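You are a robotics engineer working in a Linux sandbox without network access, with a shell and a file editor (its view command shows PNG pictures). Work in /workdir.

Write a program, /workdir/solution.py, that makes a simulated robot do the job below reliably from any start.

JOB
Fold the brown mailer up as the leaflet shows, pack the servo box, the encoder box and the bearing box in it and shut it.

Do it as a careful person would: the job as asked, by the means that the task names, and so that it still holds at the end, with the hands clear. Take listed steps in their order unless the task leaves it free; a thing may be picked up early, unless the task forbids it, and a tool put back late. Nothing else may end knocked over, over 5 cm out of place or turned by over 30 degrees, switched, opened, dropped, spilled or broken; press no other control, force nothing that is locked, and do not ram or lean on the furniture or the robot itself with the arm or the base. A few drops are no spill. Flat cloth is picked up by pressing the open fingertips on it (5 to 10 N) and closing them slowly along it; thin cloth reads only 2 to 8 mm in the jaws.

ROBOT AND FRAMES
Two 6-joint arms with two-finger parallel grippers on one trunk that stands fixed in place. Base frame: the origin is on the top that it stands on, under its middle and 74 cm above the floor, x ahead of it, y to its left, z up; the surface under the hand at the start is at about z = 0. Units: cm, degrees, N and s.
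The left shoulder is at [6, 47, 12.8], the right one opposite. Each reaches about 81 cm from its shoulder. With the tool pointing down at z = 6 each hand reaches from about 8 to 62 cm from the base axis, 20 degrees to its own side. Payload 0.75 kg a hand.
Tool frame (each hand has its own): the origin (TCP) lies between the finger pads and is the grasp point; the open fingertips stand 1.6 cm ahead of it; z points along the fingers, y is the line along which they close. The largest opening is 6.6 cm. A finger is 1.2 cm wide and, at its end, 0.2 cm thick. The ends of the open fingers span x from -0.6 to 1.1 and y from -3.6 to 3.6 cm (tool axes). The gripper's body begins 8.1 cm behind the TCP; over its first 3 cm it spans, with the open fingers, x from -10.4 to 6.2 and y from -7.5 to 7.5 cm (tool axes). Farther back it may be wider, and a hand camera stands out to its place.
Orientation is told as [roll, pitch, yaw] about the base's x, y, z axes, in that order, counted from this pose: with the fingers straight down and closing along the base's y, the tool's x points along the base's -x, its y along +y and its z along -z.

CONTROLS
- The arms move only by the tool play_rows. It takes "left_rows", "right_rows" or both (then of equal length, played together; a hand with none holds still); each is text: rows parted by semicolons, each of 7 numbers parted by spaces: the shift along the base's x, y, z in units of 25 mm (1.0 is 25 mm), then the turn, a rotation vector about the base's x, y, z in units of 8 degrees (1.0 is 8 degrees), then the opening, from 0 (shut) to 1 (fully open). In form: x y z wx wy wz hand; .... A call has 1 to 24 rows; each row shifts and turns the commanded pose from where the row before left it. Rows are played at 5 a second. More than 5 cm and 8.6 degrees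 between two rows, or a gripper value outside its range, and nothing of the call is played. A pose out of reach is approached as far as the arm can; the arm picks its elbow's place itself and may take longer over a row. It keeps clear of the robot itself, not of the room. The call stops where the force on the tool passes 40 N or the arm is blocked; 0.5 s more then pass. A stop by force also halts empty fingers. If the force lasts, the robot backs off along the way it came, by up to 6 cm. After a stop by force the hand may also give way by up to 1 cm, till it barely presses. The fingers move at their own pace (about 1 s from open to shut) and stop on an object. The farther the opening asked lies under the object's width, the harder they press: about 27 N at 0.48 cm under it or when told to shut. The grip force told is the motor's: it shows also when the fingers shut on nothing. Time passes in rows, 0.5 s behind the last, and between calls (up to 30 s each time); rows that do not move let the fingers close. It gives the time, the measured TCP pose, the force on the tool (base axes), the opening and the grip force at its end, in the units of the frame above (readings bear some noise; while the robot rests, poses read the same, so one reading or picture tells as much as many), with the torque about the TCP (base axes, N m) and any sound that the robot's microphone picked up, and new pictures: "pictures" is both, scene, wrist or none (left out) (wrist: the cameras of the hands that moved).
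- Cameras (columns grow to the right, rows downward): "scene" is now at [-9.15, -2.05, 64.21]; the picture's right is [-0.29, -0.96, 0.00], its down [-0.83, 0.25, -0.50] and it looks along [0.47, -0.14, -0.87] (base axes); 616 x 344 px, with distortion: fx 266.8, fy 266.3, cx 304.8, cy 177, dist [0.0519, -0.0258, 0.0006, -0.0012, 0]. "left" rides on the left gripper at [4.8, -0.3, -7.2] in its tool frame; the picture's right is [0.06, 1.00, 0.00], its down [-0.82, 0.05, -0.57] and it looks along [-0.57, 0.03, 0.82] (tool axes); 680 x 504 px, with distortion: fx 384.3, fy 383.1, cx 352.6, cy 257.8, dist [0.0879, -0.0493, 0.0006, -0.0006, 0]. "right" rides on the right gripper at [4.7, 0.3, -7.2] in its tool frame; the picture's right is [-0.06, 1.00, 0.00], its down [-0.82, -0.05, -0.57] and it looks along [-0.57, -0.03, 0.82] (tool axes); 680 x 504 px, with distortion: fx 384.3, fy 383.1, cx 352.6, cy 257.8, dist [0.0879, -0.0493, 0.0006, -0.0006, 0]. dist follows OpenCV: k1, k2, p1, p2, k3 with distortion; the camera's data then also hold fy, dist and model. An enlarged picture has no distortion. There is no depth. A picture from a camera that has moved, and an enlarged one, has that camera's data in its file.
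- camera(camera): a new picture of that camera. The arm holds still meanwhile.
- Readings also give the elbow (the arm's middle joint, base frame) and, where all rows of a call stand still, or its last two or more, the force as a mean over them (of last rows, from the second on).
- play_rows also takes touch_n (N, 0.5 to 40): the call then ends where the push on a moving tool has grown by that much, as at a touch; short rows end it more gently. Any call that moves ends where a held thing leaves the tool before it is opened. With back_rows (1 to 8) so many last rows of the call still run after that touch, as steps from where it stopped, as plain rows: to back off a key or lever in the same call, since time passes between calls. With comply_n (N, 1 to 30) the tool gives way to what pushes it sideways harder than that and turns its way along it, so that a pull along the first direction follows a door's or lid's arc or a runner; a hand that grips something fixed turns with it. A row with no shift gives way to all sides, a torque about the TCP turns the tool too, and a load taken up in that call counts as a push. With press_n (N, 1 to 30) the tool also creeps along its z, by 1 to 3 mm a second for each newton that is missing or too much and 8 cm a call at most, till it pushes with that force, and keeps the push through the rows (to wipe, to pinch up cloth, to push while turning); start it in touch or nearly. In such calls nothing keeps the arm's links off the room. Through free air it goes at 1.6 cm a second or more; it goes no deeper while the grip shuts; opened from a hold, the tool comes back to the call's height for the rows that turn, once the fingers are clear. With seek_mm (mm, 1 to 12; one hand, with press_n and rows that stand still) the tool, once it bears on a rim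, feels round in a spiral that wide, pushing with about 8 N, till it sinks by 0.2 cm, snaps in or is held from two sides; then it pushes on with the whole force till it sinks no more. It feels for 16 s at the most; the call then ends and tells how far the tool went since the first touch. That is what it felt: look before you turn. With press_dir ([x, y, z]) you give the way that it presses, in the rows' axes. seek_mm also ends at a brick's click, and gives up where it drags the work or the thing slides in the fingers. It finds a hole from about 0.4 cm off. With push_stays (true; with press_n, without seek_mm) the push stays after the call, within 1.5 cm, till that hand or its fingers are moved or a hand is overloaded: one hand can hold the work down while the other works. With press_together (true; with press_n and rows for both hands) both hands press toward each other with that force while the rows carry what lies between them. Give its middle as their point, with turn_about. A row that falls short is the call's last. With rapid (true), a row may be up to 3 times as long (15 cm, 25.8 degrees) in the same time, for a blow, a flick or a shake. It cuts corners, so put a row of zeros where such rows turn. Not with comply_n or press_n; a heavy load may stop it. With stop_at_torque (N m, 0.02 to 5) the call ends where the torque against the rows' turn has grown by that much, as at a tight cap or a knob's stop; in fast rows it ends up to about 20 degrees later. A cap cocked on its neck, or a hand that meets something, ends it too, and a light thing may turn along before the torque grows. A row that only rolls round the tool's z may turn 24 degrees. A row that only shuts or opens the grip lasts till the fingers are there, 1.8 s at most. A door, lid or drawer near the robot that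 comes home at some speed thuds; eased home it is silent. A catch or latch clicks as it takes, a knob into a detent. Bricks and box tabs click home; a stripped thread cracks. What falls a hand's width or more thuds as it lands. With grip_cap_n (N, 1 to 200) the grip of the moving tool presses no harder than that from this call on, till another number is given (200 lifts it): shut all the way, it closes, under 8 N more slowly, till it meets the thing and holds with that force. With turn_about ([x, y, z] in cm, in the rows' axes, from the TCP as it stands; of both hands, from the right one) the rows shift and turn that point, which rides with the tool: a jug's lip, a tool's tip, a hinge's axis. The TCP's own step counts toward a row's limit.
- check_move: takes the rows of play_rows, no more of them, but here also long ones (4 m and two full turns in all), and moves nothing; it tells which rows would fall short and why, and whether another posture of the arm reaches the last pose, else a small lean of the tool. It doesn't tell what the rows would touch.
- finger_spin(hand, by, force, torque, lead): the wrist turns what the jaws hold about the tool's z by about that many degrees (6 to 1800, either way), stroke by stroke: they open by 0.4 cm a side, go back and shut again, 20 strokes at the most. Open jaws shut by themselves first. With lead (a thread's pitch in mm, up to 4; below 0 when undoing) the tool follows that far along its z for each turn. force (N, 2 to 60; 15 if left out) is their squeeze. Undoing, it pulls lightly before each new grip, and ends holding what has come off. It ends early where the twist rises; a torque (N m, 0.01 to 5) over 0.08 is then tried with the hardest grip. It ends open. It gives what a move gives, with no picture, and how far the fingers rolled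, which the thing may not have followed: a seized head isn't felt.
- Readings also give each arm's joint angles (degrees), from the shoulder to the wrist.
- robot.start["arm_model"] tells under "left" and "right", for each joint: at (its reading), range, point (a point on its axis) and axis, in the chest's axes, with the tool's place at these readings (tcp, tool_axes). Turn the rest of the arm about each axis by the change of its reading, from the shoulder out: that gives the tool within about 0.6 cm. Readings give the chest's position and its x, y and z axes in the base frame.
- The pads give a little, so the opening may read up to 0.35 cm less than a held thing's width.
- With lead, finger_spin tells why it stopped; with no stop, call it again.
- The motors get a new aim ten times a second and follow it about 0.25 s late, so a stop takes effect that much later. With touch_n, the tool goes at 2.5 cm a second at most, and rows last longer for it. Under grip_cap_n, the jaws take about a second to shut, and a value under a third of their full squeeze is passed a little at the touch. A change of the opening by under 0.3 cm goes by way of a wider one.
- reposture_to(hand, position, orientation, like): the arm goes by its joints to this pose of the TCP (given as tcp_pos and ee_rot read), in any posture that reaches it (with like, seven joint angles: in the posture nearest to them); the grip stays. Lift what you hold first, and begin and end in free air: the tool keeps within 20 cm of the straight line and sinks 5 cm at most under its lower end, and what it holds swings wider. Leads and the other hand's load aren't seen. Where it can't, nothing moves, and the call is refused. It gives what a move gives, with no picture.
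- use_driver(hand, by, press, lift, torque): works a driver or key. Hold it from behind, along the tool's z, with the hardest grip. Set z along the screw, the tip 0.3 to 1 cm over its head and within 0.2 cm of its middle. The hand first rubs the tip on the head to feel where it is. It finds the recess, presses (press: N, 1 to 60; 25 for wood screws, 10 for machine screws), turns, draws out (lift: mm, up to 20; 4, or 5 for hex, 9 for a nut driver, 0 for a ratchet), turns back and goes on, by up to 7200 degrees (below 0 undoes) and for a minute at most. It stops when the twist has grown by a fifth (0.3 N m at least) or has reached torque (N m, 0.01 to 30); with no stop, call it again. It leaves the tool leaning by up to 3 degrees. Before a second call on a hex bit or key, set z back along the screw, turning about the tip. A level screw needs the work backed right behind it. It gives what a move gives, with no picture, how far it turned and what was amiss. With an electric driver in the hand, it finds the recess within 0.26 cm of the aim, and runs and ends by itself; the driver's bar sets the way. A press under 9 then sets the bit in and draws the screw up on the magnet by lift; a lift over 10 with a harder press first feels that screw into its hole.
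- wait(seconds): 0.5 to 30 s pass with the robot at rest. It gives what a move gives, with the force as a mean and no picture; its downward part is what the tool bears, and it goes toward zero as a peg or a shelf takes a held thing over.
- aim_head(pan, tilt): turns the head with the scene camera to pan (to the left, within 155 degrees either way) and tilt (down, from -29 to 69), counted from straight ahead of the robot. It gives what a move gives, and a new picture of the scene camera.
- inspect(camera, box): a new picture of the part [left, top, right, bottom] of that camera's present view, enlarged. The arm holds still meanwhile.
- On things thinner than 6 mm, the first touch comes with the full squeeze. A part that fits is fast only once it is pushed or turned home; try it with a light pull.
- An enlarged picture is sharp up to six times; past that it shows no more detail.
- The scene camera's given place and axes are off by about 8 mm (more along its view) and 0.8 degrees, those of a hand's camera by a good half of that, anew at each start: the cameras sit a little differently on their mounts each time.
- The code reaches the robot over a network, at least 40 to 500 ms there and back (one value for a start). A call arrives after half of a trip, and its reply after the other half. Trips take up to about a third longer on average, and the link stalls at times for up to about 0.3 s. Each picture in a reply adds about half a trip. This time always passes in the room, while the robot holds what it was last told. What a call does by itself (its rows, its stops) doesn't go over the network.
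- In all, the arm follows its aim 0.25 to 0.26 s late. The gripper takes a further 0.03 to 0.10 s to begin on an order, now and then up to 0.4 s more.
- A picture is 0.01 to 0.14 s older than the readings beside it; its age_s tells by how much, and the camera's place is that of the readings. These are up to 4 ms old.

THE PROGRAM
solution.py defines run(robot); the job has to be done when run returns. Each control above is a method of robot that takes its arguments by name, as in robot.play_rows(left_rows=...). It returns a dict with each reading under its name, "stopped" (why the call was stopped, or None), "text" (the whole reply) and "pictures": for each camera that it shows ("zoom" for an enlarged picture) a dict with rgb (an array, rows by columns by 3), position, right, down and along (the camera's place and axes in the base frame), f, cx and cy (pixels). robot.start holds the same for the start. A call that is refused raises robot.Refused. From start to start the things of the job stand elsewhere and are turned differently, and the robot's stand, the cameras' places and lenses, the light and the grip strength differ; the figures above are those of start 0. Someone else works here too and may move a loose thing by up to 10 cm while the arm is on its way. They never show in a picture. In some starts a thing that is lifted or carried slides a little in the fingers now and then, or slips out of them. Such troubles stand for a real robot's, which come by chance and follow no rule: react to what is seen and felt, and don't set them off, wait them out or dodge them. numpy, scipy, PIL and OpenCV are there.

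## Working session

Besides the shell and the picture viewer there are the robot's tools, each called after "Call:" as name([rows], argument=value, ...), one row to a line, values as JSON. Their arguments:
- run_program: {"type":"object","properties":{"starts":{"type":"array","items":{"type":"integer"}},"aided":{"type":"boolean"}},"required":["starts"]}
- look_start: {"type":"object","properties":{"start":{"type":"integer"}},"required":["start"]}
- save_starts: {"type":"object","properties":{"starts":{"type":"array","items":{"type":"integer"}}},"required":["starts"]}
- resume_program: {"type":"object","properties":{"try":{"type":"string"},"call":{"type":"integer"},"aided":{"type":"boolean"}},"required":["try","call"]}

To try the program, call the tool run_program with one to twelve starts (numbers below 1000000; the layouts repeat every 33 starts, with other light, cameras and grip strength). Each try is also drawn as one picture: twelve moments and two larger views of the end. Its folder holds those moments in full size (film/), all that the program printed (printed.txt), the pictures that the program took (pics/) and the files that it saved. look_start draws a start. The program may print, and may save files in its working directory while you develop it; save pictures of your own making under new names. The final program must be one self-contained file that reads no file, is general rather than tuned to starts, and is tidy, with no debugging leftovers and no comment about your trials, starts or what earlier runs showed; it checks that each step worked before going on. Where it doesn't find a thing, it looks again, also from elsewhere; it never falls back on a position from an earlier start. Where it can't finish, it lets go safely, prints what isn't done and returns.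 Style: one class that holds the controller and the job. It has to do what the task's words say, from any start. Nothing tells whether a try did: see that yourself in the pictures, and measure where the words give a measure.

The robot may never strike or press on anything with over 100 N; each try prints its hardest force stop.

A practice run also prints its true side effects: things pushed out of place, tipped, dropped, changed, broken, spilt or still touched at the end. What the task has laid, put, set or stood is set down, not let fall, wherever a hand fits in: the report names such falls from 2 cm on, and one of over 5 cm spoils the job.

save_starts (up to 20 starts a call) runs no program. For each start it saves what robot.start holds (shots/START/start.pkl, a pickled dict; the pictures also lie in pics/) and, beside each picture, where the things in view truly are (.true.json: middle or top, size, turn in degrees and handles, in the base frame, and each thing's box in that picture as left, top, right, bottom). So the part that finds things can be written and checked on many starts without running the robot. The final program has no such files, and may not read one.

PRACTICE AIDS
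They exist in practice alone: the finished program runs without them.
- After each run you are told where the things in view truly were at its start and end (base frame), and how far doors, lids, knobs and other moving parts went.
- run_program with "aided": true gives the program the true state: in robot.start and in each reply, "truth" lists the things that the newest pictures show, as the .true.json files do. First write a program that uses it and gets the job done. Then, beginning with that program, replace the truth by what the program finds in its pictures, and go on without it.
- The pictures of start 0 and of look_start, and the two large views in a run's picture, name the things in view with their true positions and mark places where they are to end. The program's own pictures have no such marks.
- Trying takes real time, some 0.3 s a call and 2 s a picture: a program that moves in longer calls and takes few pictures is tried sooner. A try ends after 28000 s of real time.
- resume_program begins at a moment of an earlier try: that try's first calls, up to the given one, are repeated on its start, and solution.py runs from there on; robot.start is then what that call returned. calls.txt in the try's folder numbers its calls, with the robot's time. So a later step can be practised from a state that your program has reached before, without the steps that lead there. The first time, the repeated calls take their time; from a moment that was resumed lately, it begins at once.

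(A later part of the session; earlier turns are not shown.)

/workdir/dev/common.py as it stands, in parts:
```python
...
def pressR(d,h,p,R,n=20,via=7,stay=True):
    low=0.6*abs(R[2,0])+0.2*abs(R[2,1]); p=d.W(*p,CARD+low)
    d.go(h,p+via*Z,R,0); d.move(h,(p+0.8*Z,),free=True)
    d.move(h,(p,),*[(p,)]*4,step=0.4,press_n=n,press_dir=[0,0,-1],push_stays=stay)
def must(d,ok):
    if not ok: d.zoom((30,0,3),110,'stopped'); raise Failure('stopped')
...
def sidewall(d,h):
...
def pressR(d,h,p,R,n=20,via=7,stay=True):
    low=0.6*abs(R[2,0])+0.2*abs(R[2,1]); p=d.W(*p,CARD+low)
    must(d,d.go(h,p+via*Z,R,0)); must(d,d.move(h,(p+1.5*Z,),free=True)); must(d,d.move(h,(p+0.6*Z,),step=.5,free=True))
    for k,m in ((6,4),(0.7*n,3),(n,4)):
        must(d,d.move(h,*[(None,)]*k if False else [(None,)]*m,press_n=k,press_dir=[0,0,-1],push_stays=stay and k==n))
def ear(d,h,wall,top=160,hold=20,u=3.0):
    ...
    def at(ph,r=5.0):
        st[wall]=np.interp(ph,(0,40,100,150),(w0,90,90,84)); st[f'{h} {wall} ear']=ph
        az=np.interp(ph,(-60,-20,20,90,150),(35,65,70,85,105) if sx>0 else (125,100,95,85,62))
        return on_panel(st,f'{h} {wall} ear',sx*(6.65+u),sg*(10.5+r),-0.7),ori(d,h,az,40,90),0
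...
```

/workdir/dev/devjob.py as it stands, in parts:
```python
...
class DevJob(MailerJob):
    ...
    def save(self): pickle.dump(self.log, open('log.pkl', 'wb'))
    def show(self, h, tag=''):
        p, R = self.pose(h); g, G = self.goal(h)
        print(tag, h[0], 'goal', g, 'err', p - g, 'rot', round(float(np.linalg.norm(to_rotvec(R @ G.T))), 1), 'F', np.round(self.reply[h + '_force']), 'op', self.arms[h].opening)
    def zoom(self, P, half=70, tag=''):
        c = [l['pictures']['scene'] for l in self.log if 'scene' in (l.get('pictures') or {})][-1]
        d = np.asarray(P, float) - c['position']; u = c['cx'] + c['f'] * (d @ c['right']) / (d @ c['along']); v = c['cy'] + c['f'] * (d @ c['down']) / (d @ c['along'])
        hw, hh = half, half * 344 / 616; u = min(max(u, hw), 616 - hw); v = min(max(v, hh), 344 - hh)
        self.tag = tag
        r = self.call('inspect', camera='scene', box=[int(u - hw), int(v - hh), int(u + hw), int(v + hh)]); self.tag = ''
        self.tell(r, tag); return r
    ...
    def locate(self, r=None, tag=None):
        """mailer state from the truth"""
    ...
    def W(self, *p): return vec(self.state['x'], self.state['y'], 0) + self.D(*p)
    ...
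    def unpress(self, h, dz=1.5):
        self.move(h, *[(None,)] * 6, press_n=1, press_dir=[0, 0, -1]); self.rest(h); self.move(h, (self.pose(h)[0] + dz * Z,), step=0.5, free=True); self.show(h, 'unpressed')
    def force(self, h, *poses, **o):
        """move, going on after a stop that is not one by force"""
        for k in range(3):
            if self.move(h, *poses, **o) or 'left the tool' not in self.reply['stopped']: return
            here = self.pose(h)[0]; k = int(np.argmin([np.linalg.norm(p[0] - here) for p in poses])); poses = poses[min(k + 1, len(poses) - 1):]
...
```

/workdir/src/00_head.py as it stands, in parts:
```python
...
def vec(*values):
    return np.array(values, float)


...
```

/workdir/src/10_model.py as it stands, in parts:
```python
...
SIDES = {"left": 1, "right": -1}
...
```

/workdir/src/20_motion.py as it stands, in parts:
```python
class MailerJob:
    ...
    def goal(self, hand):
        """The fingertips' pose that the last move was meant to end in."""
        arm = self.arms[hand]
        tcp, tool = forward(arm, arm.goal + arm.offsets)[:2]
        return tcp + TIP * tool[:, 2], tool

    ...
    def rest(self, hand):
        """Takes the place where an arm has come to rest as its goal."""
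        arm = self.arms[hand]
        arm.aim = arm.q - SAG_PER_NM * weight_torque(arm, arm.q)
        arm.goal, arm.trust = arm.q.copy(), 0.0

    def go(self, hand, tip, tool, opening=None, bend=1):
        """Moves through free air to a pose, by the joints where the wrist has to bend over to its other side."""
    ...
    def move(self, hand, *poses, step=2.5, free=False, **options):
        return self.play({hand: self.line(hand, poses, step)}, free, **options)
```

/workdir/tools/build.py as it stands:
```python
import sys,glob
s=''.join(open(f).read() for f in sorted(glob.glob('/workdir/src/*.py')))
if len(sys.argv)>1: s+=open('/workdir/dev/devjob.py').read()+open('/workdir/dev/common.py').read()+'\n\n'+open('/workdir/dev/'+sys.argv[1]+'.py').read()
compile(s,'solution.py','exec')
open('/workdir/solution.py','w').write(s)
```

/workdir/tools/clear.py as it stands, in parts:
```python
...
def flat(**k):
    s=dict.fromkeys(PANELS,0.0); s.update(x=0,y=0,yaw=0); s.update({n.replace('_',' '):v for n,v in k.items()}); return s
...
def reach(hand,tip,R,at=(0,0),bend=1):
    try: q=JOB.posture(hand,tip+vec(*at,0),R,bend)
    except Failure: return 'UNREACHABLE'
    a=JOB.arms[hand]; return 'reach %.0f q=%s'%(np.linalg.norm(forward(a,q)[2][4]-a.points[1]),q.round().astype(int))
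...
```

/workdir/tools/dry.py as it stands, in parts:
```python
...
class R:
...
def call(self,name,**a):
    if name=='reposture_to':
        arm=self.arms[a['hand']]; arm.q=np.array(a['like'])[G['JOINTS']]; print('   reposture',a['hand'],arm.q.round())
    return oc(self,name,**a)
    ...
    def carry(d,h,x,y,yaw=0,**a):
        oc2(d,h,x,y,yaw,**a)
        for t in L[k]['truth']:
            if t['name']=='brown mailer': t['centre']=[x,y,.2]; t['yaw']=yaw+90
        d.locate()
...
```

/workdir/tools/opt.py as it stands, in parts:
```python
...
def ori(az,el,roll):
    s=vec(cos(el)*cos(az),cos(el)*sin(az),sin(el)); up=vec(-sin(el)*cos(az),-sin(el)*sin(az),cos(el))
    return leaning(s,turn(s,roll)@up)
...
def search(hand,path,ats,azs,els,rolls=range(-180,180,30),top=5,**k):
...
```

```bash
cd /workdir; sed -i 's/(35,65,70,85,105) if sx>0 else (125,100,95,85,62)/(55,65,70,85,105) if sx>0 else (110,100,95,85,62)/' dev/common.py; python3 tools/build.py e25 && V=1 python3 tools/dry.py 039 132 2>&1 | tail -n +9 | head -22
```

```text
    right [47. 30. 67. 21. 78. 59.] [36. -4. 14.] minz 13.6 reach 54
    right [47. 35. 77. 22. 64. 54.] [37. -4.  4.] minz 4.1 reach 53
    right [47. 36. 77. 23. 63. 54.] [37. -4.  3.] minz 3.2 reach 51
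    right [47. 36. 77. 23. 63. 54.] [37. -4.  3.] minz 3.2 reach 51
    right [47. 36. 77. 23. 63. 54.] [37. -4.  3.] minz 3.2 reach 51
    right [47. 36. 77. 23. 63. 54.] [37. -4.  3.] minz 3.2 reach 51
    left [ 43. -20. 148.  75.  25.  -6.] [24. 19. 12.] minz 12.1 reach 35
  WARN left reach 21 q5min 24 jump 16 [ 45.  -1. 152. 124.  28. -59.] [24. 18.  4.]
    left [ 45.  -1. 152. 124.  28. -59.] [24. 18.  4.] minz 4.0 reach 21
    left [ 48.   2. 147. 127.  25. -58.] [25. 15.  4.] minz 4.0 reach 23
    left [ 39.  27. 103.  63.  58. -29.] [32.  7.  5.] minz 4.1 reach 43
    left [ 32.  16. 124.  81.  42. -36.] [34. 14.  4.] minz 4.4 reach 43
    left [ 19.  -1. 127.  63.  55. -23.] [34. 22. 12.] minz 5.4 reach 32
  WARN left reach 57 q5min 60 jump 9 [ 19.  47.  49.  49.  98. -16.] [50. 16. 13.]
    left [ 19.  47.  49.  49.  98. -16.] [50. 16. 13.] minz 13.0 reach 57
  WARN left reach 57 q5min 89 jump 3 [ 20.  51.  57.  48.  89. -24.] [50. 15.  5.]
    left [ 20.  51.  57.  48.  89. -24.] [50. 15.  5.] minz 5.0 reach 57
  WARN left reach 55 q5min 85 jump 2 [ 23.  48.  62.  49.  85. -24.] [48. 13.  5.]
    left [ 23.  48.  62.  49.  85. -24.] [48. 13.  5.] minz 5.0 reach 55
    left [ 40.  23. 111.  87.  26. -21.] [40.  7.  5.] minz 4.4 reach 54
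    left [ 27.  23. 111.  69.  51. -31.] [38. 14.  4.] minz 4.4 reach 39
    left [ 16.   9. 114.  58.  64. -24.] [38. 22. 12.] minz 5.4 reach 38
```

Call:
resume_program(try="039_start1", call=132, aided=true)

```text
start 1: the program crashed; ended at 473 s after 74 calls; force stops 0; side effects: spares is still touched; picture: runs/040_start1/film.png
truly, at the start (base frame, cm): brown mailer middle [19.6, -4.1, 0.2], turned 90.0 degrees; servo box middle [28.1, -50.8, 0.9], turned 49.0 degrees; brown mailer inside top [19.2, -4.2, 0.3], turned 90.0 degrees; encoder box middle [31.8, 18.3, 0.8], turned 112.0 degrees; bearing box middle [1.8, 20.1, 0.8], turned 39.0 degrees; brown mailer right front ear middle [29.6, 9.4, 0.2], turned to -0.0 degrees (shut 90.0, open 0.0); brown mailer right outer wall middle [19.4, 10.4, 0.2], turned to -0.0 degrees (shut 90.0, open 0.0); brown mailer front wall middle [29.8, -4.1, 0.2], turned to 0.0 degrees (shut 90.0, open 0.0); brown mailer right wall top middle [19.4, 14.3, 0.2], turned to 0.0 degrees (shut 90.0, open 0.0); brown mailer left front ear middle [29.8, -17.6, 0.2], turned to -0.0 degrees (shut 90.0, open 0.0); brown mailer right inner wall middle [19.4, 18.3, 0.2], turned to 0.0 degrees (shut 90.0, open 0.0); brown mailer left inner wall middle [19.7, -26.6, 0.2], turned to 0.0 degrees (shut 90.0, open 0.0); brown mailer left wall top middle [19.7, -22.6, 0.2], turned to 0.0 degrees (shut 90.0, open 0.0); brown mailer left outer wall middle [19.7, -18.6, 0.2], turned to 0.0 degrees (shut 90.0, open 0.0); brown mailer right back ear middle [9.3, 9.3, 0.2], turned to 0.0 degrees (shut 90.0, open 0.0); brown mailer back wall middle [9.2, -4.2, 0.2], turned to -0.0 degrees (shut 90.0, open 0.0)
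truly, at the end (base frame, cm): brown mailer middle [35.6, -0.8, 0.2], turned 86.0 degrees; encoder box middle [-1.6, 29.2, 0.8], turned 80.0 degrees; bearing box middle [1.8, 20.1, 0.8], turned 39.0 degrees; brown mailer right front ear middle [39.8, 9.3, 3.6], turned to 92.9 degrees (shut 90.0, open 0.0); brown mailer front wall middle [42.2, -1.3, 3.8], turned to 92.0 degrees (shut 90.0, open 0.0); brown mailer left lid wing middle [23.8, -12.6, 13.3], turned to -0.3 degrees (shut 90.0, open 0.0); brown mailer right back ear middle [31.4, 9.6, 4.4], turned to 96.2 degrees (shut 90.0, open 0.0); brown mailer right outer wall middle [36.6, 13.6, 0.2], turned to 0.0 degrees (shut 90.0, open 0.0); brown mailer left back ear middle [30.1, -11.0, 4.4], turned to 90.7 degrees (shut 90.0, open 0.0); brown mailer back wall middle [27.9, -0.3, 3.6], turned to 72.1 degrees (shut 90.0, open 0.0); brown mailer left wall top middle [34.5, -19.3, 0.2], turned to 0.5 degrees (shut 90.0, open 0.0); brown mailer left outer wall middle [34.7, -15.3, 0.2], turned to 0.0 degrees (shut 90.0, open 0.0); brown mailer left inner wall middle [34.2, -23.2, 0.2], turned to -0.1 degrees (shut 90.0, open 0.0); brown mailer right wall top middle [36.8, 17.6, 0.2], turned to 0.5 degrees (shut 90.0, open 0.0); brown mailer left front ear middle [38.5, -11.3, 3.6], turned to 95.1 degrees (shut 90.0, open 0.0); brown mailer right inner wall middle [37.1, 21.5, 0.2], turned to 0.4 degrees (shut 90.0, open 0.0)
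truly, parts that move: brown mailer right front ear turns from 90 (shut) to 0 (open) degrees: -0 at the start, -74.4 to 158.4 on the way, 92.9 at the end; brown mailer right outer wall turns from 90 (shut) to 0 (open) degrees: -0 at the start, -2.5 to 1.5 on the way, 0 at the end; brown mailer front wall turns from 90 (shut) to 0 (open) degrees: 0 at the start, 0 to 161.3 on the way, 92 at the end; brown mailer right wall top turns from 90 (shut) to 0 (open) degrees: 0 at the start, 0 to 1 on the way, 0.5 at the end; brown mailer left front ear turns from 90 (shut) to 0 (open) degrees: -0 at the start, -74.4 to 158.7 on the way, 95.1 at the end; brown mailer right inner wall turns from 90 (shut) to 0 (open) degrees: 0 at the start, 0 to 0.6 on the way, 0.4 at the end; brown mailer left inner wall turns from 90 (shut) to 0 (open) degrees: 0 at the start, -0.1 to 0 on the way, -0.1 at the end; brown mailer left wall top turns from 90 (shut) to 0 (open) degrees: 0 at the start, -0.1 to 1.1 on the way, 0.5 at the end
=-42 back=77 front=90 ([35.9, 0.5, 0.2], 89.0, 0)
  #159 free Lbackear=96 Llidwing=-1 Lwalltop=1 Rbackear=-20 Rfrontear=-42 Rwalltop=1 back=77 front=90 ([36.0, 0.6, 0.2], 90.0, 0)
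  #164 left front ear Lbackear=96 Lfrontear=156 Lwalltop=1 Rbackear=-20 Rfrontear=-42 Rwalltop=1 back=77 front=84 ([36.0, 0.6, 0.2], 90.0, 0)
  #168 free Lfrontear=95 Llidwing=-1 Lwalltop=1 Rbackear=-20 Rfrontear=-42 Rwalltop=1 back=77 front=84 ([36.1, 0.7, 0.2], 90.0, 0)
unpressed r goal [36.58 -3.24  1.89] err [-0.46 -0.66 -1.47] rot 2.6 F [ 4.  3. -3.] op 0.01
  #178 held Lbackear=96 Lfrontear=95 Rbackear=-20 Rfrontear=-42 Rwalltop=1 back=77 front=84 ([35.5, -0.6, 0.2], 89.0, 0)
  #184 right back ear Lbackear=96 Lfrontear=94 Lwalltop=1 Rbackear=152 Rwalltop=1 back=73 front=84 lid=-1 ([35.6, -0.6, 0.2], 87.0, 0)
  #188 free Lbackear=96 Lfrontear=94 Lwalltop=1 Rbackear=91 Rwalltop=1 back=72 front=84 ([35.6, -0.7, 0.2], 87.0, 0)
  #193 right front ear Lbackear=96 Lfrontear=93 Lwalltop=1 Rbackear=91 Rfrontear=156 Rwalltop=1 back=72 front=84 ([35.6, -0.7, 0.2], 87.0, 0)
  #197 free Lbackear=96 Lfrontear=93 Lwalltop=1 Rbackear=91 Rfrontear=95 Rwalltop=1 back=72 front=84 ([35.7, -0.8, 0.2], 87.0, 0)
  #201 nudge Lbackear=96 Lfrontear=93 Lwalltop=1 Rbackear=91 Rfrontear=95 Rwalltop=1 back=72 front=92 ([35.7, -0.8, 0.2], 87.0, 0)
  #205 free Lbackear=96 Lfrontear=93 Rbackear=91 Rfrontear=95 back=72 front=92 ([35.6, -0.8, 0.2], 86.0, 0)
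Traceback (most recent call last):
  File "solution.py", line 528, in run
    nudge(d,'right','front'); nudge(d,'right','back')
                              ~~~~~^^^^^^^^^^^^^^^^^^
  File "solution.py", line 509, in nudge
    must(d,d.go(h,P(10,17,10 if sx>0 else 7),R,0)); must(d,d.move(h,(P(10,14,5),),(P(9.7,9,5),),free=True)); must(d,d.move(h,(P(6.9,9,5),),step=.5)); d.locate(tag='nudge')
                                                           ~~~~~~^^^^^^^^^^^^^^^^^^^^^^^^^^^^^^^^^^^^^^^^^
  File "solution.py", line 327, in move
    return self.play({hand: self.line(hand, poses, step)}, free, **options)
                            ~~~~~~~~~^^^^^^^^^^^^^^^^^^^
  File "solution.py", line 241, in line
    raise Failure(f"the {hand} hand cannot reach {np.round(to_tip, 1)}")
<run_path>.Failure: the right hand cannot reach [25.3 -9.1  5. ]
```

```bash
cd /workdir; head -5 runs/040_start1/printed.txt; cat > /tmp/c1.py <<'EOF'
exec(open('/workdir/tools/opt.py').read())
ats=[(29.4,0),(35.5,0)]
E={f'{s} {w} ear':92 for s in SIDES for w in('front','back')}
def st(**k):
    s=flat(**{'back':75,'front':88,**k}); return {**E,**{n:v for n,v in s.items() if v or n not in E}}
for bend in (1,-1):
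    print(bend)
    search('left',[(st(back=70),vec(-10.2,13,4.5)),(st(back=70),vec(-10.2,9,4.5)),(st(back=92),vec(-7.2,9,4.5))],ats,range(80,151,10),(15,20,25,35,45,55),top=6,bend=bend,bare=2)
EOF
python3 /tmp/c1.py
```

```text
  #139 pinched Lfrontear=-42 Rbackear=-20 Rfrontear=-42 Rwalltop=1 back=86 front=90 ([30.9, -15.5, 0.2], 76.0, 0)
  #143 carried Llidwing=-1 Lwalltop=1 Rbackear=-20 Rfrontear=-42 back=86 front=90 ([35.5, -0.1, 0.2], 90.0, 0)
  #150 held Lfrontear=-42 Llidwing=-1 Rbackear=-20 Rfrontear=-42 Rwalltop=1 back=85 front=90 ([35.8, 0.3, 0.2], 90.0, 0)
  #155 left back ear Lbackear=159 Lfrontear=-42 Llidwing=-1 Lwalltop=1 Rbackear=-20 Rfrontear=-42 back=77 front=90 ([35.9, 0.5, 0.2], 89.0, 0)
  #159 free Lbackear=96 Llidwing=-1 Lwalltop=1 Rbackear=-20 Rfrontear=-42 Rwalltop=1 back=77 front=90 ([36.0, 0.6, 0.2], 90.0, 0)
1
   2.08 az 150 el 20 roll -30  body:Lwing
   2.08 az 150 el 20 roll 0  body:Lwing
   1.73 az 150 el 35 roll -180  body:Lwing
   1.54 az 140 el 25 roll -120  table
   1.54 az 130 el 25 roll -120  table
   1.54 az 150 el 25 roll -120  table
-1
   2.08 az 150 el 20 roll -30  body:Lwing
   2.08 az 150 el 20 roll 0  body:Lwing
   1.73 az 150 el 35 roll -180  body:Lwing
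   1.59 az 150 el 15 roll 0  table
   1.59 az 140 el 15 roll 0  table
   1.54 az 120 el 25 roll -120  table
```

```bash
cd /workdir; cat > /tmp/c1.py <<'EOF'
exec(open('/workdir/tools/opt.py').read())
ats=[(29.4,0),(35.5,0)]
E={f'{s} {w} ear':92 for s in SIDES for w in('front','back')}
def st(**k):
    s=flat(**{'back':75,'front':88,**k}); return {**E,**{n:v for n,v in s.items() if v or n not in E}}
for bend in (1,):
    search('left',[(st(back=70),vec(-10.8,13,4.5)),(st(back=70),vec(-10.8,9.3,4.5)),(st(back=92),vec(-7.6,9.3,4.5))],ats,range(85,116,5),(15,20,25,35,45,55),top=8,bend=bend,bare=3.5)
for at in ats: print(reach('left',vec(-10.8,9.3,4.5),ori(112,35,90),at),reach('left',vec(-10.8,9.3,4.5),ori(100,25,-90),at))
EOF
python3 /tmp/c1.py
```

```text
   1.31 az 85 el 20 roll 30  body:Lwing
   1.21 az 100 el 20 roll -30  folded
   1.16 az 95 el 15 roll -30  table
   1.15 az 90 el 15 roll -30  limit
   1.05 az 100 el 15 roll -30  folded
   1.05 az 90 el 20 roll 30  body:Lwing
   0.89 az 95 el 20 roll -30  fin:Lwing
   0.78 az 100 el 15 roll 30  body:Linner
reach 23 q=[  74    2  148 -168   25  -98] reach 21 q=[ 63   8 151 159  45  98]
reach 25 q=[ 60   5 143 164  23 -80] reach 24 q=[ 50  11 145 141  45 106]
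```

```bash
cd /workdir; cat >> dev/common.py <<'EOF'
def nudge(d,h,wall,hold=10):
    sg=SIDES[h]; sx=1 if wall=='front' else -1; R=ori(d,h,65,35,90) if sx>0 else ori(d,h,100,20,-30)
    def P(x,y,z): return d.W(sx*x,sg*y,z)
    must(d,d.go(h,P(10.5,19,10 if sx>0 else 7),R,0)); must(d,d.move(h,(P(10.5,14,5),),(P(10.5,9.3,5),),free=True)); must(d,d.move(h,(P(7.0,9.3,5),),step=.5)); d.locate(tag='nudge')
    d.call('wait',seconds=hold); must(d,d.move(h,(P(10,9.3,5),),step=.3)); must(d,d.move(h,(P(10,14,5),),(P(8,22,8),),free=True)); d.locate(tag='free')
EOF
cat > dev/e26.py <<'EOF'
def run(robot):
    d = DevJob(robot,('040',205))
    try:
        EDGE=39.1; d.locate()
        nudge(d,'right','back')
        d.move('right',(d.W(4,-24,10),),free=True)
        sidewall(d,'right')
    finally: d.save()
EOF
python3 tools/build.py e26 && V=1 python3 tools/dry.py 040 205 | head -12
```

```text
    right [ 32.  -1. 162. 133.  58. 164.] [ 25. -21.   8.] minz 8.1 reach 44
    right [ 52.  13. 148. 156.  53. 159.] [ 26. -11.   6.] minz 6.0 reach 22
    right [ 45.  15. 143. 147.  52. 163.] [ 29. -12.   6.] minz 6.0 reach 25
    right [ 51.  13. 147. 154.  53. 159.] [ 26. -11.   6.] minz 6.0 reach 24
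    right [ 18.  -3. 160. 116.  60. 171.] [ 27. -24.   9.] minz 6.0 reach 21Traceback (most recent call last):
  File "/workdir/tools/dry.py", line 42, in <module>
    G['run'](R())
    ~~~~~~~~^^^^^
  File "<string>", line 528, in run
  File "<string>", line 327, in move
  File "<string>", line 241, in line
Failure: the right hand cannot reach [ 37.9 -25.   10. ]
```

Call:
resume_program(try="040_start1", call=205, aided=true)

```text
start 1: the program crashed; ended at 498 s after 10 calls; force stops 0; side effects: spares is still touched; picture: runs/041_start1/film.png
truly, at the start (base frame, cm): brown mailer middle [19.6, -4.1, 0.2], turned 90.0 degrees; servo box middle [28.1, -50.8, 0.9], turned 49.0 degrees; brown mailer inside top [19.2, -4.2, 0.3], turned 90.0 degrees; encoder box middle [31.8, 18.3, 0.8], turned 112.0 degrees; bearing box middle [1.8, 20.1, 0.8], turned 39.0 degrees; brown mailer right front ear middle [29.6, 9.4, 0.2], turned to -0.0 degrees (shut 90.0, open 0.0); brown mailer right outer wall middle [19.4, 10.4, 0.2], turned to -0.0 degrees (shut 90.0, open 0.0); brown mailer front wall middle [29.8, -4.1, 0.2], turned to 0.0 degrees (shut 90.0, open 0.0); brown mailer right wall top middle [19.4, 14.3, 0.2], turned to 0.0 degrees (shut 90.0, open 0.0); brown mailer left front ear middle [29.8, -17.6, 0.2], turned to -0.0 degrees (shut 90.0, open 0.0); brown mailer right inner wall middle [19.4, 18.3, 0.2], turned to 0.0 degrees (shut 90.0, open 0.0); brown mailer left inner wall middle [19.7, -26.6, 0.2], turned to 0.0 degrees (shut 90.0, open 0.0); brown mailer left wall top middle [19.7, -22.6, 0.2], turned to 0.0 degrees (shut 90.0, open 0.0); brown mailer left outer wall middle [19.7, -18.6, 0.2], turned to 0.0 degrees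 (shut 90.0, open 0.0); brown mailer right back ear middle [9.3, 9.3, 0.2], turned to 0.0 degrees (shut 90.0, open 0.0); brown mailer back wall middle [9.2, -4.2, 0.2], turned to -0.0 degrees (shut 90.0, open 0.0)
truly, at the end (base frame, cm): brown mailer middle [35.7, -0.8, 0.2], turned 86.0 degrees; servo box middle [28.1, -50.8, 0.9], turned 49.0 degrees; brown mailer inside top [35.3, -0.8, 0.3], turned 86.0 degrees; encoder box middle [-1.6, 29.2, 0.8], turned 80.0 degrees; bearing box middle [1.8, 20.1, 0.8], turned 39.0 degrees; brown mailer right front ear middle [39.9, 9.3, 3.6], turned to 92.9 degrees (shut 90.0, open 0.0); brown mailer front wall middle [42.3, -1.2, 3.8], turned to 92.0 degrees (shut 90.0, open 0.0); brown mailer right back ear middle [32.8, 9.5, 3.6], turned to 96.2 degrees (shut 90.0, open 0.0); brown mailer right outer wall middle [36.6, 13.6, 0.2], turned to 0.0 degrees (shut 90.0, open 0.0); brown mailer back wall middle [29.2, -0.4, 3.8], turned to 91.2 degrees (shut 90.0, open 0.0); brown mailer left inner wall middle [34.3, -23.2, 0.2], turned to -0.1 degrees (shut 90.0, open 0.0); brown mailer left lid wing middle [28.6, -12.9, 14.0], turned to 0.6 degrees (shut 90.0, open 0.0); brown mailer left wall top middle [34.6, -19.3, 0.2], turned to 0.5 degrees (shut 90.0, open 0.0); brown mailer right wall top middle [36.9, 17.6, 0.2], turned to 0.5 degrees (shut 90.0, open 0.0); brown mailer left back ear middle [31.5, -11.0, 3.6], turned to 90.7 degrees (shut 90.0, open 0.0); brown mailer left outer wall middle [34.8, -15.3, 0.2], turned to 0.0 degrees (shut 90.0, open 0.0)
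truly, parts that move: brown mailer right front ear turns from 90 (shut) to 0 (open) degrees: -0 at the start, -42.1 to 158.4 on the way, 92.9 at the end; brown mailer right outer wall turns from 90 (shut) to 0 (open) degrees: -0 at the start, -0 to 0.4 on the way, 0 at the end; brown mailer front wall turns from 90 (shut) to 0 (open) degrees: 0 at the start, 0 to 96.5 on the way, 92 at the end; brown mailer right wall top turns from 90 (shut) to 0 (open) degrees: 0 at the start, 0 to 1 on the way, 0.5 at the end; brown mailer left front ear turns from 90 (shut) to 0 (open) degrees: -0 at the start, -0 to 95.1 on the way, 95.1 at the end; brown mailer right inner wall turns from 90 (shut) to 0 (open) degrees: 0 at the start, 0 to 0.5 on the way, 0.4 at the end; brown mailer left inner wall turns from 90 (shut) to 0 (open) degrees: 0 at the start, -0.1 to 0 on the way, -0.1 at the end; brown mailer left wall top turns from 90 (shut) to 0 (open) degrees: 0 at the start, 0 to 0.9 on the way, 0.5 at the end
  #211 nudge Lbackear=96 Lfrontear=93 Rbackear=91 Rlidwing=1 back=92 front=92 lid=-1 ([35.7, -0.8, 0.2], 86.0, 0)
  #215 free Lbackear=96 Lfrontear=93 Rbackear=91 Rlidwing=1 back=91 front=92 ([35.7, -0.8, 0.2], 86.0, 0)
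Traceback (most recent call last):
  File "solution.py", line 528, in run
    d.move('right',(d.W(4,-24,10),),free=True)
    ~~~~~~^^^^^^^^^^^^^^^^^^^^^^^^^^^^^^^^^^^^
  File "solution.py", line 327, in move
    return self.play({hand: self.line(hand, poses, step)}, free, **options)
                            ~~~~~~~~~^^^^^^^^^^^^^^^^^^^
  File "solution.py", line 241, in line
    raise Failure(f"the {hand} hand cannot reach {np.round(to_tip, 1)}")
<run_path>.Failure: the right hand cannot reach [ 38. -25.  10.]
```

```bash
cd /workdir
cat > dev/e26.py <<'EOF'
def run(robot):
    d = DevJob(robot,('041',215))
    try:
        EDGE=39.1; d.locate()
        sidewall(d,'right')
    finally: d.save()
EOF
python3 tools/build.py e26 && V=1 python3 tools/dry.py 041 215 | head -3
```

```text
    right [  2.  37.  85.  54. 101. -44.] [ 44. -30.  10.] minz 9.6 reach 49
    right [  3.  49.  86.  54.  93. -54.] [ 44. -29.  -1.] minz -1.0 reach 48
    right [  6.  42.  95.  56.  90. -54.] [ 41. -26.   2.] minz -1.0 reach 48
```

Call:
resume_program(try="041_start1", call=215, aided=true)

```text
start 1: the program crashed; ended at 513 s after 6 calls; force stops 1, the hardest at 40 N; side effects: spares is still touched; picture: runs/042_start1/film.png
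truly, at the start (base frame, cm): brown mailer middle [19.6, -4.1, 0.2], turned 90.0 degrees; servo box middle [28.1, -50.8, 0.9], turned 49.0 degrees; brown mailer inside top [19.2, -4.2, 0.3], turned 90.0 degrees; encoder box middle [31.8, 18.3, 0.8], turned 112.0 degrees; bearing box middle [1.8, 20.1, 0.8], turned 39.0 degrees; brown mailer right front ear middle [29.6, 9.4, 0.2], turned to -0.0 degrees (shut 90.0, open 0.0); brown mailer right outer wall middle [19.4, 10.4, 0.2], turned to -0.0 degrees (shut 90.0, open 0.0); brown mailer front wall middle [29.8, -4.1, 0.2], turned to 0.0 degrees (shut 90.0, open 0.0); brown mailer right wall top middle [19.4, 14.3, 0.2], turned to 0.0 degrees (shut 90.0, open 0.0); brown mailer left front ear middle [29.8, -17.6, 0.2], turned to -0.0 degrees (shut 90.0, open 0.0); brown mailer right inner wall middle [19.4, 18.3, 0.2], turned to 0.0 degrees (shut 90.0, open 0.0); brown mailer left inner wall middle [19.7, -26.6, 0.2], turned to 0.0 degrees (shut 90.0, open 0.0); brown mailer left wall top middle [19.7, -22.6, 0.2], turned to 0.0 degrees (shut 90.0, open 0.0); brown mailer left outer wall middle [19.7, -18.6, 0.2], turned to 0.0 degrees (shut 90.0, open 0.0); brown mailer right back ear middle [9.3, 9.3, 0.2], turned to 0.0 degrees (shut 90.0, open 0.0); brown mailer back wall middle [9.2, -4.2, 0.2], turned to -0.0 degrees (shut 90.0, open 0.0)
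truly, at the end (base frame, cm): brown mailer middle [35.8, -0.8, 0.2], turned 86.0 degrees; servo box middle [28.1, -50.8, 0.9], turned 49.0 degrees; brown mailer inside top [35.4, -0.8, 0.3], turned 86.0 degrees; encoder box middle [-1.6, 29.2, 0.8], turned 80.0 degrees; bearing box middle [1.8, 20.1, 0.8], turned 39.0 degrees; brown mailer right front ear middle [39.9, 9.2, 3.6], turned to 92.9 degrees (shut 90.0, open 0.0); brown mailer front wall middle [42.3, -1.3, 3.8], turned to 92.0 degrees (shut 90.0, open 0.0); brown mailer left inner wall middle [34.3, -23.2, 0.2], turned to -0.1 degrees (shut 90.0, open 0.0); brown mailer right back ear middle [32.8, 9.5, 3.6], turned to 96.2 degrees (shut 90.0, open 0.0); brown mailer left wall top middle [34.6, -19.3, 0.2], turned to 0.5 degrees (shut 90.0, open 0.0); brown mailer right outer wall middle [36.7, 13.6, 0.2], turned to 0.0 degrees (shut 90.0, open 0.0); brown mailer back wall middle [29.2, -0.4, 3.8], turned to 91.1 degrees (shut 90.0, open 0.0); brown mailer left outer wall middle [34.8, -15.3, 0.2], turned to 0.0 degrees (shut 90.0, open 0.0); brown mailer right wall top middle [36.9, 17.6, 0.2], turned to 0.5 degrees (shut 90.0, open 0.0); brown mailer left front ear middle [38.6, -11.3, 3.6], turned to 95.1 degrees (shut 90.0, open 0.0); brown mailer lid middle [29.3, -0.4, 13.9], turned to -0.8 degrees (shut 90.0, open 0.0)
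truly, parts that move: brown mailer right front ear turns from 90 (shut) to 0 (open) degrees: -0 at the start, -0 to 92.9 on the way, 92.9 at the end; brown mailer right outer wall turns from 90 (shut) to 0 (open) degrees: -0 at the start, -0 to -0 on the way, 0 at the end; brown mailer front wall turns from 90 (shut) to 0 (open) degrees: 0 at the start, 0 to 92 on the way, 92 at the end; brown mailer right wall top turns from 90 (shut) to 0 (open) degrees: 0 at the start, 0 to 0.5 on the way, 0.5 at the end; brown mailer left front ear turns from 90 (shut) to 0 (open) degrees: -0 at the start, -0 to 95.1 on the way, 95.1 at the end; brown mailer right inner wall turns from 90 (shut) to 0 (open) degrees: 0 at the start, 0 to 0.4 on the way, 0.4 at the end; brown mailer left inner wall turns from 90 (shut) to 0 (open) degrees: 0 at the start, -0.1 to 0 on the way, -0.1 at the end; brown mailer left wall top turns from 90 (shut) to 0 (open) degrees: 0 at the start, 0 to 0.5 on the way, 0.5 at the end
STOP 220 stopped in row 11 (right hand): the force on the tool passed its limit at 40 N (the readings ar
  #221 stopped Lbackear=96 Lfrontear=93 Rfrontear=95 back=91 front=92 lid=-1 ([35.8, -0.8, 0.2], 86.0, 0)
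Traceback (most recent call last):
  File "solution.py", line 527, in run
    sidewall(d,'right')
    ~~~~~~~~^^^^^^^^^^^
  File "solution.py", line 476, in sidewall
    must(d,d.go(h,P(9,27,8),R,0)); must(d,d.move(h,(P(9,27,0),),(P(8.3,26.5,-2.6),),free=True)); must(d,d.move(h,(P(5.3,24.3,-2.6),),(P(5.2,24.2,0),),step=0.6)); d.locate(tag='under')
                                                                                                 ~~~~^^^^^^^^^^^^^^^^^^^^^^^^^^^^^^^^^^^^^^^^^^^^^^^^^^^^^^^^^^^
  File "solution.py", line 460, in must
    if not ok: d.zoom((30,0,3),110,'stopped'); raise Failure('stopped')
                                               ^^^^^^^^^^^^^^^^^^^^^^^^
<run_path>.Failure: stopped
```

```bash
cd /workdir; cat > dev/e26.py <<'EOF'
def run(robot):
    d = DevJob(robot,('041',215))
    try:
        EDGE=39.1; d.locate(); o='left'
        d.unpress(o); d.move(o,(d.goal(o)[0]+vec(1,0,10),),(d.goal(o)[0]+vec(3,14,11),),free=True)
        d.go('right',d.W(7,-22,13),ori(d,'right',70,60,60),4)
        carry(d,'right',EDGE-4.2,0,3); d.move('right',(d.goal('right')[0]+vec(0,-18,0),),free=True)
        pressR(d,o,(0.5,SIDES[o]*4),ori(d,o,60,72,135),via=11); d.locate(tag='held')
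        sidewall(d,'right')
    finally: d.save()
EOF
python3 tools/build.py e26 && V=1 python3 tools/dry.py 041 215 | head -22
```

```text
    left [47. 36. 78. 20. 62. 53.] [37.  5.  3.] minz 2.9 reach 51
    left [47. 34. 77. 20. 64. 53.] [37.  5.  4.] minz 3.4 reach 51
    left [31. 15. 86. 19. 78. 42.] [40. 19. 15.] minz 6.4 reach 54
    right [ 18.  11.  97.  35.  73. -37.] [ 42. -24.  15.] minz 9.5 reach 45
    right [ 42.  27.  70.  19.  67. -47.] [42. -6. 15.] minz 14.8 reach 53
    right [ 42.  29.  76.  20.  60. -50.] [42. -6. 10.] minz 10.3 reach 52
    right [ 42.  32.  80.  22.  53. -52.] [42. -6.  6.] minz 5.8 reach 51
    right [ 42.  32.  80.  22.  53. -52.] [42. -6.  6.] minz 5.8 reach 50
    right [ 43.  35.  74.  23.  58. -58.] [42. -4.  6.] minz 5.9 reach 52
    right [ 43.  35.  74.  23.  58. -58.] [42. -4.  6.] minz 6.0 reach 52
    right [ 43.  31.  64.  21.  71. -53.] [42. -4. 15.] minz 7.5 reach 54
    right [ 24.  10.  96.  25.  67. -76.] [ 42. -22.  15.] minz 14.9 reach 53
    left [49. 28. 70. 18. 75. 62.] [35.  4. 13.] minz 13.3 reach 53
    left [49. 33. 80. 20. 60. 57.] [35.  4.  4.] minz 3.8 reach 52
    left [49. 34. 81. 20. 59. 57.] [35.  4.  3.] minz 2.9 reach 50
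    left [49. 34. 81. 20. 59. 57.] [35.  4.  3.] minz 2.9 reach 50
    left [49. 34. 81. 20. 59. 57.] [35.  4.  3.] minz 2.9 reach 50
    left [49. 34. 81. 20. 59. 57.] [35.  4.  3.] minz 2.9 reach 50
    right [  6.  45.  69.  54. 109. -40.] [ 47. -28.  10.] minz 9.8 reach 53
    right [  6.  56.  70.  52. 100. -49.] [ 46. -27.  -1.] minz -0.9 reach 53
    right [  9.  48.  81.  53.  97. -50.] [ 43. -25.   2.] minz -0.9 reach 52
    right [ 22.  19. 122.  99.  67. -50.] [ 38. -15.  12.] minz 2.6 reach 49
```

Call:
resume_program(try="041_start1", call=215, aided=true)

```text
start 1: the program ran to its end; ended at 562 s after 41 calls; force stops 0; side effects: spares is still touched; spares left side is still touched; spares left inner is still touched; picture: runs/043_start1/film.png
truly, at the start (base frame, cm): brown mailer middle [19.6, -4.1, 0.2], turned 90.0 degrees; servo box middle [28.1, -50.8, 0.9], turned 49.0 degrees; brown mailer inside top [19.2, -4.2, 0.3], turned 90.0 degrees; encoder box middle [31.8, 18.3, 0.8], turned 112.0 degrees; bearing box middle [1.8, 20.1, 0.8], turned 39.0 degrees; brown mailer right front ear middle [29.6, 9.4, 0.2], turned to -0.0 degrees (shut 90.0, open 0.0); brown mailer right outer wall middle [19.4, 10.4, 0.2], turned to -0.0 degrees (shut 90.0, open 0.0); brown mailer front wall middle [29.8, -4.1, 0.2], turned to 0.0 degrees (shut 90.0, open 0.0); brown mailer right wall top middle [19.4, 14.3, 0.2], turned to 0.0 degrees (shut 90.0, open 0.0); brown mailer left front ear middle [29.8, -17.6, 0.2], turned to -0.0 degrees (shut 90.0, open 0.0); brown mailer right inner wall middle [19.4, 18.3, 0.2], turned to 0.0 degrees (shut 90.0, open 0.0); brown mailer left inner wall middle [19.7, -26.6, 0.2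], turned to 0.0 degrees (shut 90.0, open 0.0); brown mailer left wall top middle [19.7, -22.6, 0.2], turned to 0.0 degrees (shut 90.0, open 0.0); brown mailer left outer wall middle [19.7, -18.6, 0.2], turned to 0.0 degrees (shut 90.0, open 0.0); brown mailer right back ear middle [9.3, 9.3, 0.2], turned to 0.0 degrees (shut 90.0, open 0.0); brown mailer back wall middle [9.2, -4.2, 0.2], turned to -0.0 degrees (shut 90.0, open 0.0)
truly, at the end (base frame, cm): brown mailer middle [35.1, -0.5, 0.2], turned 92.0 degrees; servo box middle [28.1, -50.8, 0.9], turned 49.0 degrees; brown mailer inside top [34.7, -0.5, 0.3], turned 92.0 degrees; encoder box middle [-1.6, 29.2, 0.8], turned 80.0 degrees; bearing box middle [1.8, 20.1, 0.8], turned 39.0 degrees; brown mailer left inner wall middle [35.4, -9.7, 4.0], turned to 70.9 degrees (shut 90.0, open 0.0); brown mailer left outer wall middle [35.4, -11.4, 3.8], turned to 89.2 degrees (shut 90.0, open 0.0); brown mailer left wall top middle [35.4, -11.1, 7.4], turned to 93.0 degrees (shut 90.0, open 0.0); brown mailer front wall middle [41.8, -0.3, 3.8], turned to 89.4 degrees (shut 90.0, open 0.0); brown mailer right front ear middle [38.4, 9.9, 3.7], turned to 92.8 degrees (shut 90.0, open 0.0); brown mailer right back ear middle [30.9, 9.5, 3.9], turned to 96.1 degrees (shut 90.0, open 0.0); brown mailer back wall middle [28.2, -0.7, 3.8], turned to 86.5 degrees (shut 90.0, open 0.0); brown mailer right outer wall middle [34.6, 14.0, 0.2], turned to 0.0 degrees (shut 90.0, open 0.0); brown mailer left lid wing middle [28.0, -13.2, 14.0], turned to 0.6 degrees (shut 90.0, open 0.0); brown mailer right wall top middle [34.5, 18.0, 0.2], turned to 0.5 degrees (shut 90.0, open 0.0); brown mailer lid middle [27.5, -0.8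, 13.9], turned to -0.3 degrees (shut 90.0, open 0.0)
truly, parts that move: brown mailer right front ear turns from 90 (shut) to 0 (open) degrees: -0 at the start, -0 to 92.9 on the way, 92.8 at the end; brown mailer right outer wall turns from 90 (shut) to 0 (open) degrees: -0 at the start, -0 to 0.1 on the way, 0 at the end; brown mailer front wall turns from 90 (shut) to 0 (open) degrees: 0 at the start, 0 to 92 on the way, 89.4 at the end; brown mailer right wall top turns from 90 (shut) to 0 (open) degrees: 0 at the start, 0 to 0.5 on the way, 0.5 at the end; brown mailer left front ear turns from 90 (shut) to 0 (open) degrees: -0 at the start, -0 to 109.4 on the way, 89.6 at the end; brown mailer right inner wall turns from 90 (shut) to 0 (open) degrees: 0 at the start, 0 to 0.4 on the way, 0.4 at the end; brown mailer left inner wall turns from 90 (shut) to 0 (open) degrees: 0 at the start, -0.1 to 70.9 on the way, 70.9 at the end; brown mailer left wall top turns from 90 (shut) to 0 (open) degrees: 0 at the start, 0 to 99.2 on the way, 93 at the end
unpressed l goal [37.47  3.84  1.75] err [-0.53  0.71 -1.44] rot 2.6 F [-2.  3. -8.] op 0.01
  #226 pinched Lbackear=96 Lfrontear=93 Llidwing=-1 Rbackear=91 Rfrontear=95 back=88 front=90 ([35.8, 0.0, 0.2], 86.0, 0)
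  #230 carried Lbackear=96 Lfrontear=93 Llidwing=-1 Rbackear=91 Rfrontear=95 Rlidwing=1 front=89 ([34.8, 0.2, 0.2], 93.0, 0)
  #238 held Lbackear=96 Lfrontear=93 Rbackear=91 Rfrontear=95 back=87 front=89 ([35.0, -0.2, 0.2], 93.0, 0)
  #242 under Lbackear=96 Lfrontear=93 Rbackear=91 Rfrontear=95 Rinner=3 Router=7 Rwalltop=3 back=86 front=89 ([35.1, -0.4, 0.2], 93.0, 0)
  #244 80 Lbackear=96 Lfrontear=93 Rbackear=91 Rfrontear=95 Rinner=4 Rlidwing=1 Router=78 Rwalltop=5 back=86 front=89 ([35.0, -0.5, 0.2], 92.0, 0)
  #246 0 Lbackear=96 Lfrontear=93 Rbackear=91 Rfrontear=95 Rinner=3 Rlidwing=1 Router=88 Rwalltop=4 back=86 front=89 ([35.0, -0.5, 0.2], 92.0, 0)
  #248 60 Lbackear=96 Lfrontear=93 Rbackear=101 Rfrontear=109 Rinner=14 Rlidwing=1 Router=91 Rwalltop=33 back=86 front=89 ([35.0, -0.5, 0.2], 92.0, 0)
 r goal [36.56 -9.18  8.08] err [ 0.4  -0.22  1.09] rot 1.8 F [ -3. -11.   0.] op 6.39
  #250 120 Lbackear=96 Lfrontear=93 Rbackear=95 Rfrontear=99 Rinner=13 Rlidwing=1 Router=90 Rwalltop=97 back=86 front=89 ([35.0, -0.5, 0.2], 92.0, 0)
 r goal [36.55 -8.96  5.48] err [ 0.23 -0.11  0.31] rot 0.7 F [ -7. -10.   4.] op 4.82
STOP 251 stopped in row 8 (right hand): the held thing left the tool; the commanded pose is now the meas
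  #253 160 Lbackear=96 Lfrontear=93 Rbackear=90 Rfrontear=90 Rinner=56 Rlidwing=1 Router=90 Rwalltop=99 back=86 front=89 ([35.1, -0.5, 0.2], 92.0, 0)
 r goal [ 36.61 -10.06   3.43] err [ 0.18 -0.19  0.33] rot 0.4 F [12. 13.  2.] op 2.61
  #256 shut Lbackear=96 Lfrontear=93 Rbackear=90 Rfrontear=90 Rinner=71 Rlidwing=1 Router=89 Rwalltop=93 back=86 front=89 ([35.1, -0.5, 0.2], 92.0, 0)
 r goal [ 36.65 -10.81   2.98] err [0.13 0.19 0.72] rot 0.7 F [ 0.  4. 20.] op 1.95
```

```bash
cd /workdir; cat > dev/e27.py <<'EOF'
def run(robot):
    d = DevJob(robot,('043',256)); h='right'; sg=-1
    try:
        d.locate(); d.rest(h); R=ori(d,h,90,90,90)
        def P(y,z): return d.W(1,sg*y,z)
        d.force(h,(P(10.0,4.2),R,0),step=.3); d.locate(tag='lifted'); d.show(h)
        d.force(h,(P(9.6,4.2),R,4.2)); d.locate(tag='opened'); d.show(h)
        d.force(h,(P(9.4,1.6),R,4.2),step=.5); d.locate(tag='low'); d.show(h)
        d.force(h,(P(9.7,1.6),R,3),(P(10.1,1.7),R,2),(P(10.4,1.9),R,1),(P(10.5,2.0),R,0),step=.3); d.force(h,(None,None,0)); d.zoom((33,sg*10,5),70,'shut'); d.show(h)
        d.force(h,(P(10.5,2.8),R,0),step=.3); d.locate(tag='lifted'); d.show(h)
        d.force(h,(None,None,4.2)); d.zoom((33,sg*10,5),70,'opened'); d.show(h)
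    finally: d.save()
EOF
python3 tools/build.py e27 && python3 tools/dry.py 043 256
```

```text
(no output)
```

Call:
resume_program(try="043_start1", call=256, aided=true)

```text
start 1: the program ran to its end; ended at 571 s after 14 calls; force stops 0; side effects: spares is still touched; picture: runs/044_start1/film.png
truly, at the start (base frame, cm): brown mailer middle [19.6, -4.1, 0.2], turned 90.0 degrees; servo box middle [28.1, -50.8, 0.9], turned 49.0 degrees; brown mailer inside top [19.2, -4.2, 0.3], turned 90.0 degrees; encoder box middle [31.8, 18.3, 0.8], turned 112.0 degrees; bearing box middle [1.8, 20.1, 0.8], turned 39.0 degrees; brown mailer right front ear middle [29.6, 9.4, 0.2], turned to -0.0 degrees (shut 90.0, open 0.0); brown mailer right outer wall middle [19.4, 10.4, 0.2], turned to -0.0 degrees (shut 90.0, open 0.0); brown mailer front wall middle [29.8, -4.1, 0.2], turned to 0.0 degrees (shut 90.0, open 0.0); brown mailer right wall top middle [19.4, 14.3, 0.2], turned to 0.0 degrees (shut 90.0, open 0.0); brown mailer left front ear middle [29.8, -17.6, 0.2], turned to -0.0 degrees (shut 90.0, open 0.0); brown mailer right inner wall middle [19.4, 18.3, 0.2], turned to 0.0 degrees (shut 90.0, open 0.0); brown mailer left inner wall middle [19.7, -26.6, 0.2], turned to 0.0 degrees (shut 90.0, open 0.0); brown mailer left wall top middle [19.7, -22.6, 0.2], turned to 0.0 degrees (shut 90.0, open 0.0); brown mailer left outer wall middle [19.7, -18.6, 0.2], turned to 0.0 degrees (shut 90.0, open 0.0); brown mailer right back ear middle [9.3, 9.3, 0.2], turned to 0.0 degrees (shut 90.0, open 0.0); brown mailer back wall middle [9.2, -4.2, 0.2], turned to -0.0 degrees (shut 90.0, open 0.0)
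truly, at the end (base frame, cm): brown mailer middle [34.9, -1.0, 0.2], turned 91.0 degrees; servo box middle [28.1, -50.8, 0.9], turned 49.0 degrees; brown mailer inside top [34.5, -1.0, 0.3], turned 91.0 degrees; encoder box middle [-1.6, 29.2, 0.8], turned 80.0 degrees; bearing box middle [1.8, 20.1, 0.8], turned 39.0 degrees; brown mailer left outer wall middle [35.1, -11.8, 3.8], turned to 89.7 degrees (shut 90.0, open 0.0); brown mailer left inner wall middle [35.1, -11.1, 4.0], turned to 101.4 degrees (shut 90.0, open 0.0); brown mailer left wall top middle [35.1, -11.5, 7.5], turned to 77.9 degrees (shut 90.0, open 0.0); brown mailer front wall middle [41.6, -0.9, 3.8], turned to 89.3 degrees (shut 90.0, open 0.0); brown mailer right front ear middle [38.5, 9.4, 3.7], turned to 92.8 degrees (shut 90.0, open 0.0); brown mailer right back ear middle [30.9, 9.2, 3.9], turned to 96.1 degrees (shut 90.0, open 0.0); brown mailer back wall middle [28.1, -1.0, 3.8], turned to 86.5 degrees (shut 90.0, open 0.0); brown mailer right outer wall middle [34.8, 13.5, 0.2], turned to 0.3 degrees (shut 90.0, open 0.0); brown mailer left lid wing middle [27.6, -13.5, 14.0], turned to 0.6 degrees (shut 90.0, open 0.0); brown mailer right wall top middle [34.7, 17.5, 0.2], turned to 0.5 degrees (shut 90.0, open 0.0); brown mailer lid middle [27.4, -1.1, 13.9], turned to -0.3 degrees (shut 90.0, open 0.0)
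truly, parts that move: brown mailer right front ear turns from 90 (shut) to 0 (open) degrees: -0 at the start, -0 to 92.9 on the way, 92.8 at the end; brown mailer right outer wall turns from 90 (shut) to 0 (open) degrees: -0 at the start, -0 to 0.3 on the way, 0.3 at the end; brown mailer front wall turns from 90 (shut) to 0 (open) degrees: 0 at the start, 0 to 92 on the way, 89.3 at the end; brown mailer right wall top turns from 90 (shut) to 0 (open) degrees: 0 at the start, 0 to 0.5 on the way, 0.5 at the end; brown mailer left front ear turns from 90 (shut) to 0 (open) degrees: -0 at the start, -0 to 109.4 on the way, 89.6 at the end; brown mailer right inner wall turns from 90 (shut) to 0 (open) degrees: 0 at the start, 0 to 0.4 on the way, 0.4 at the end; brown mailer left inner wall turns from 90 (shut) to 0 (open) degrees: 0 at the start, -0.1 to 109.6 on the way, 101.4 at the end; brown mailer left wall top turns from 90 (shut) to 0 (open) degrees: 0 at the start, 0 to 99.2 on the way, 77.9 at the end
  #259 lifted Lbackear=96 Lfrontear=93 Rbackear=90 Rfrontear=90 Rinner=72 Rlidwing=1 Router=89 Rwalltop=93 back=86 front=89 ([35.0, -0.6, 0.2], 91.0, 0)
 r goal [ 36.45 -10.46   4.2 ] err [ 0.18 -0.28 -0.48] rot 0.1 F [-6. -8.  0.] op 1.94
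  #261 opened Lbackear=96 Lfrontear=93 Rbackear=90 Rfrontear=90 Rinner=60 Rlidwing=1 Router=89 Rwalltop=90 back=86 front=89 ([35.0, -0.6, 0.2], 91.0, 0)
 r goal [ 36.17 -10.18   4.2 ] err [-0.02 -0.51 -0.55] rot 0.7 F [ -8. -10.   0.] op 4.24
  #263 low Lbackear=96 Lfrontear=93 Rbackear=90 Rfrontear=90 Rinner=64 Router=89 Rwalltop=98 back=86 front=89 ([35.0, -0.6, 0.2], 91.0, 0)
 r goal [36.16 -9.98  1.6 ] err [-0.36 -0.66 -1.24] rot 2.5 F [-2. -3. 23.] op 4.07
  #266 shut Lbackear=96 Lfrontear=93 Rbackear=90 Rfrontear=90 Rinner=110 Router=90 Rwalltop=70 back=86 front=89 ([35.0, -0.8, 0.2], 91.0, 0)
 r goal [ 36.18 -11.08   2.  ] err [-0.25 -0.36 -1.66] rot 1.6 F [ 3.  7. -9.] op 0.82
  #268 lifted Lbackear=96 Lfrontear=93 Rbackear=90 Rfrontear=90 Rinner=110 Router=90 Rwalltop=71 back=86 front=89 ([34.9, -1.0, 0.2], 91.0, 0)
 r goal [ 36.18 -11.08   2.8 ] err [-0.42 -0.54 -2.38] rot 2.4 F [  2.   5. -15.] op 0.82
  #270 opened Lbackear=96 Lfrontear=93 Rbackear=90 Rfrontear=90 Rinner=102 Rlidwing=1 Router=90 Rwalltop=78 back=86 front=89 ([34.9, -1.0, 0.2], 91.0, 0)
 r goal [ 36.18 -11.08   2.8 ] err [-0.32 -0.84 -1.98] rot 2.9 F [ 8.  8. -5.] op 4.26
```

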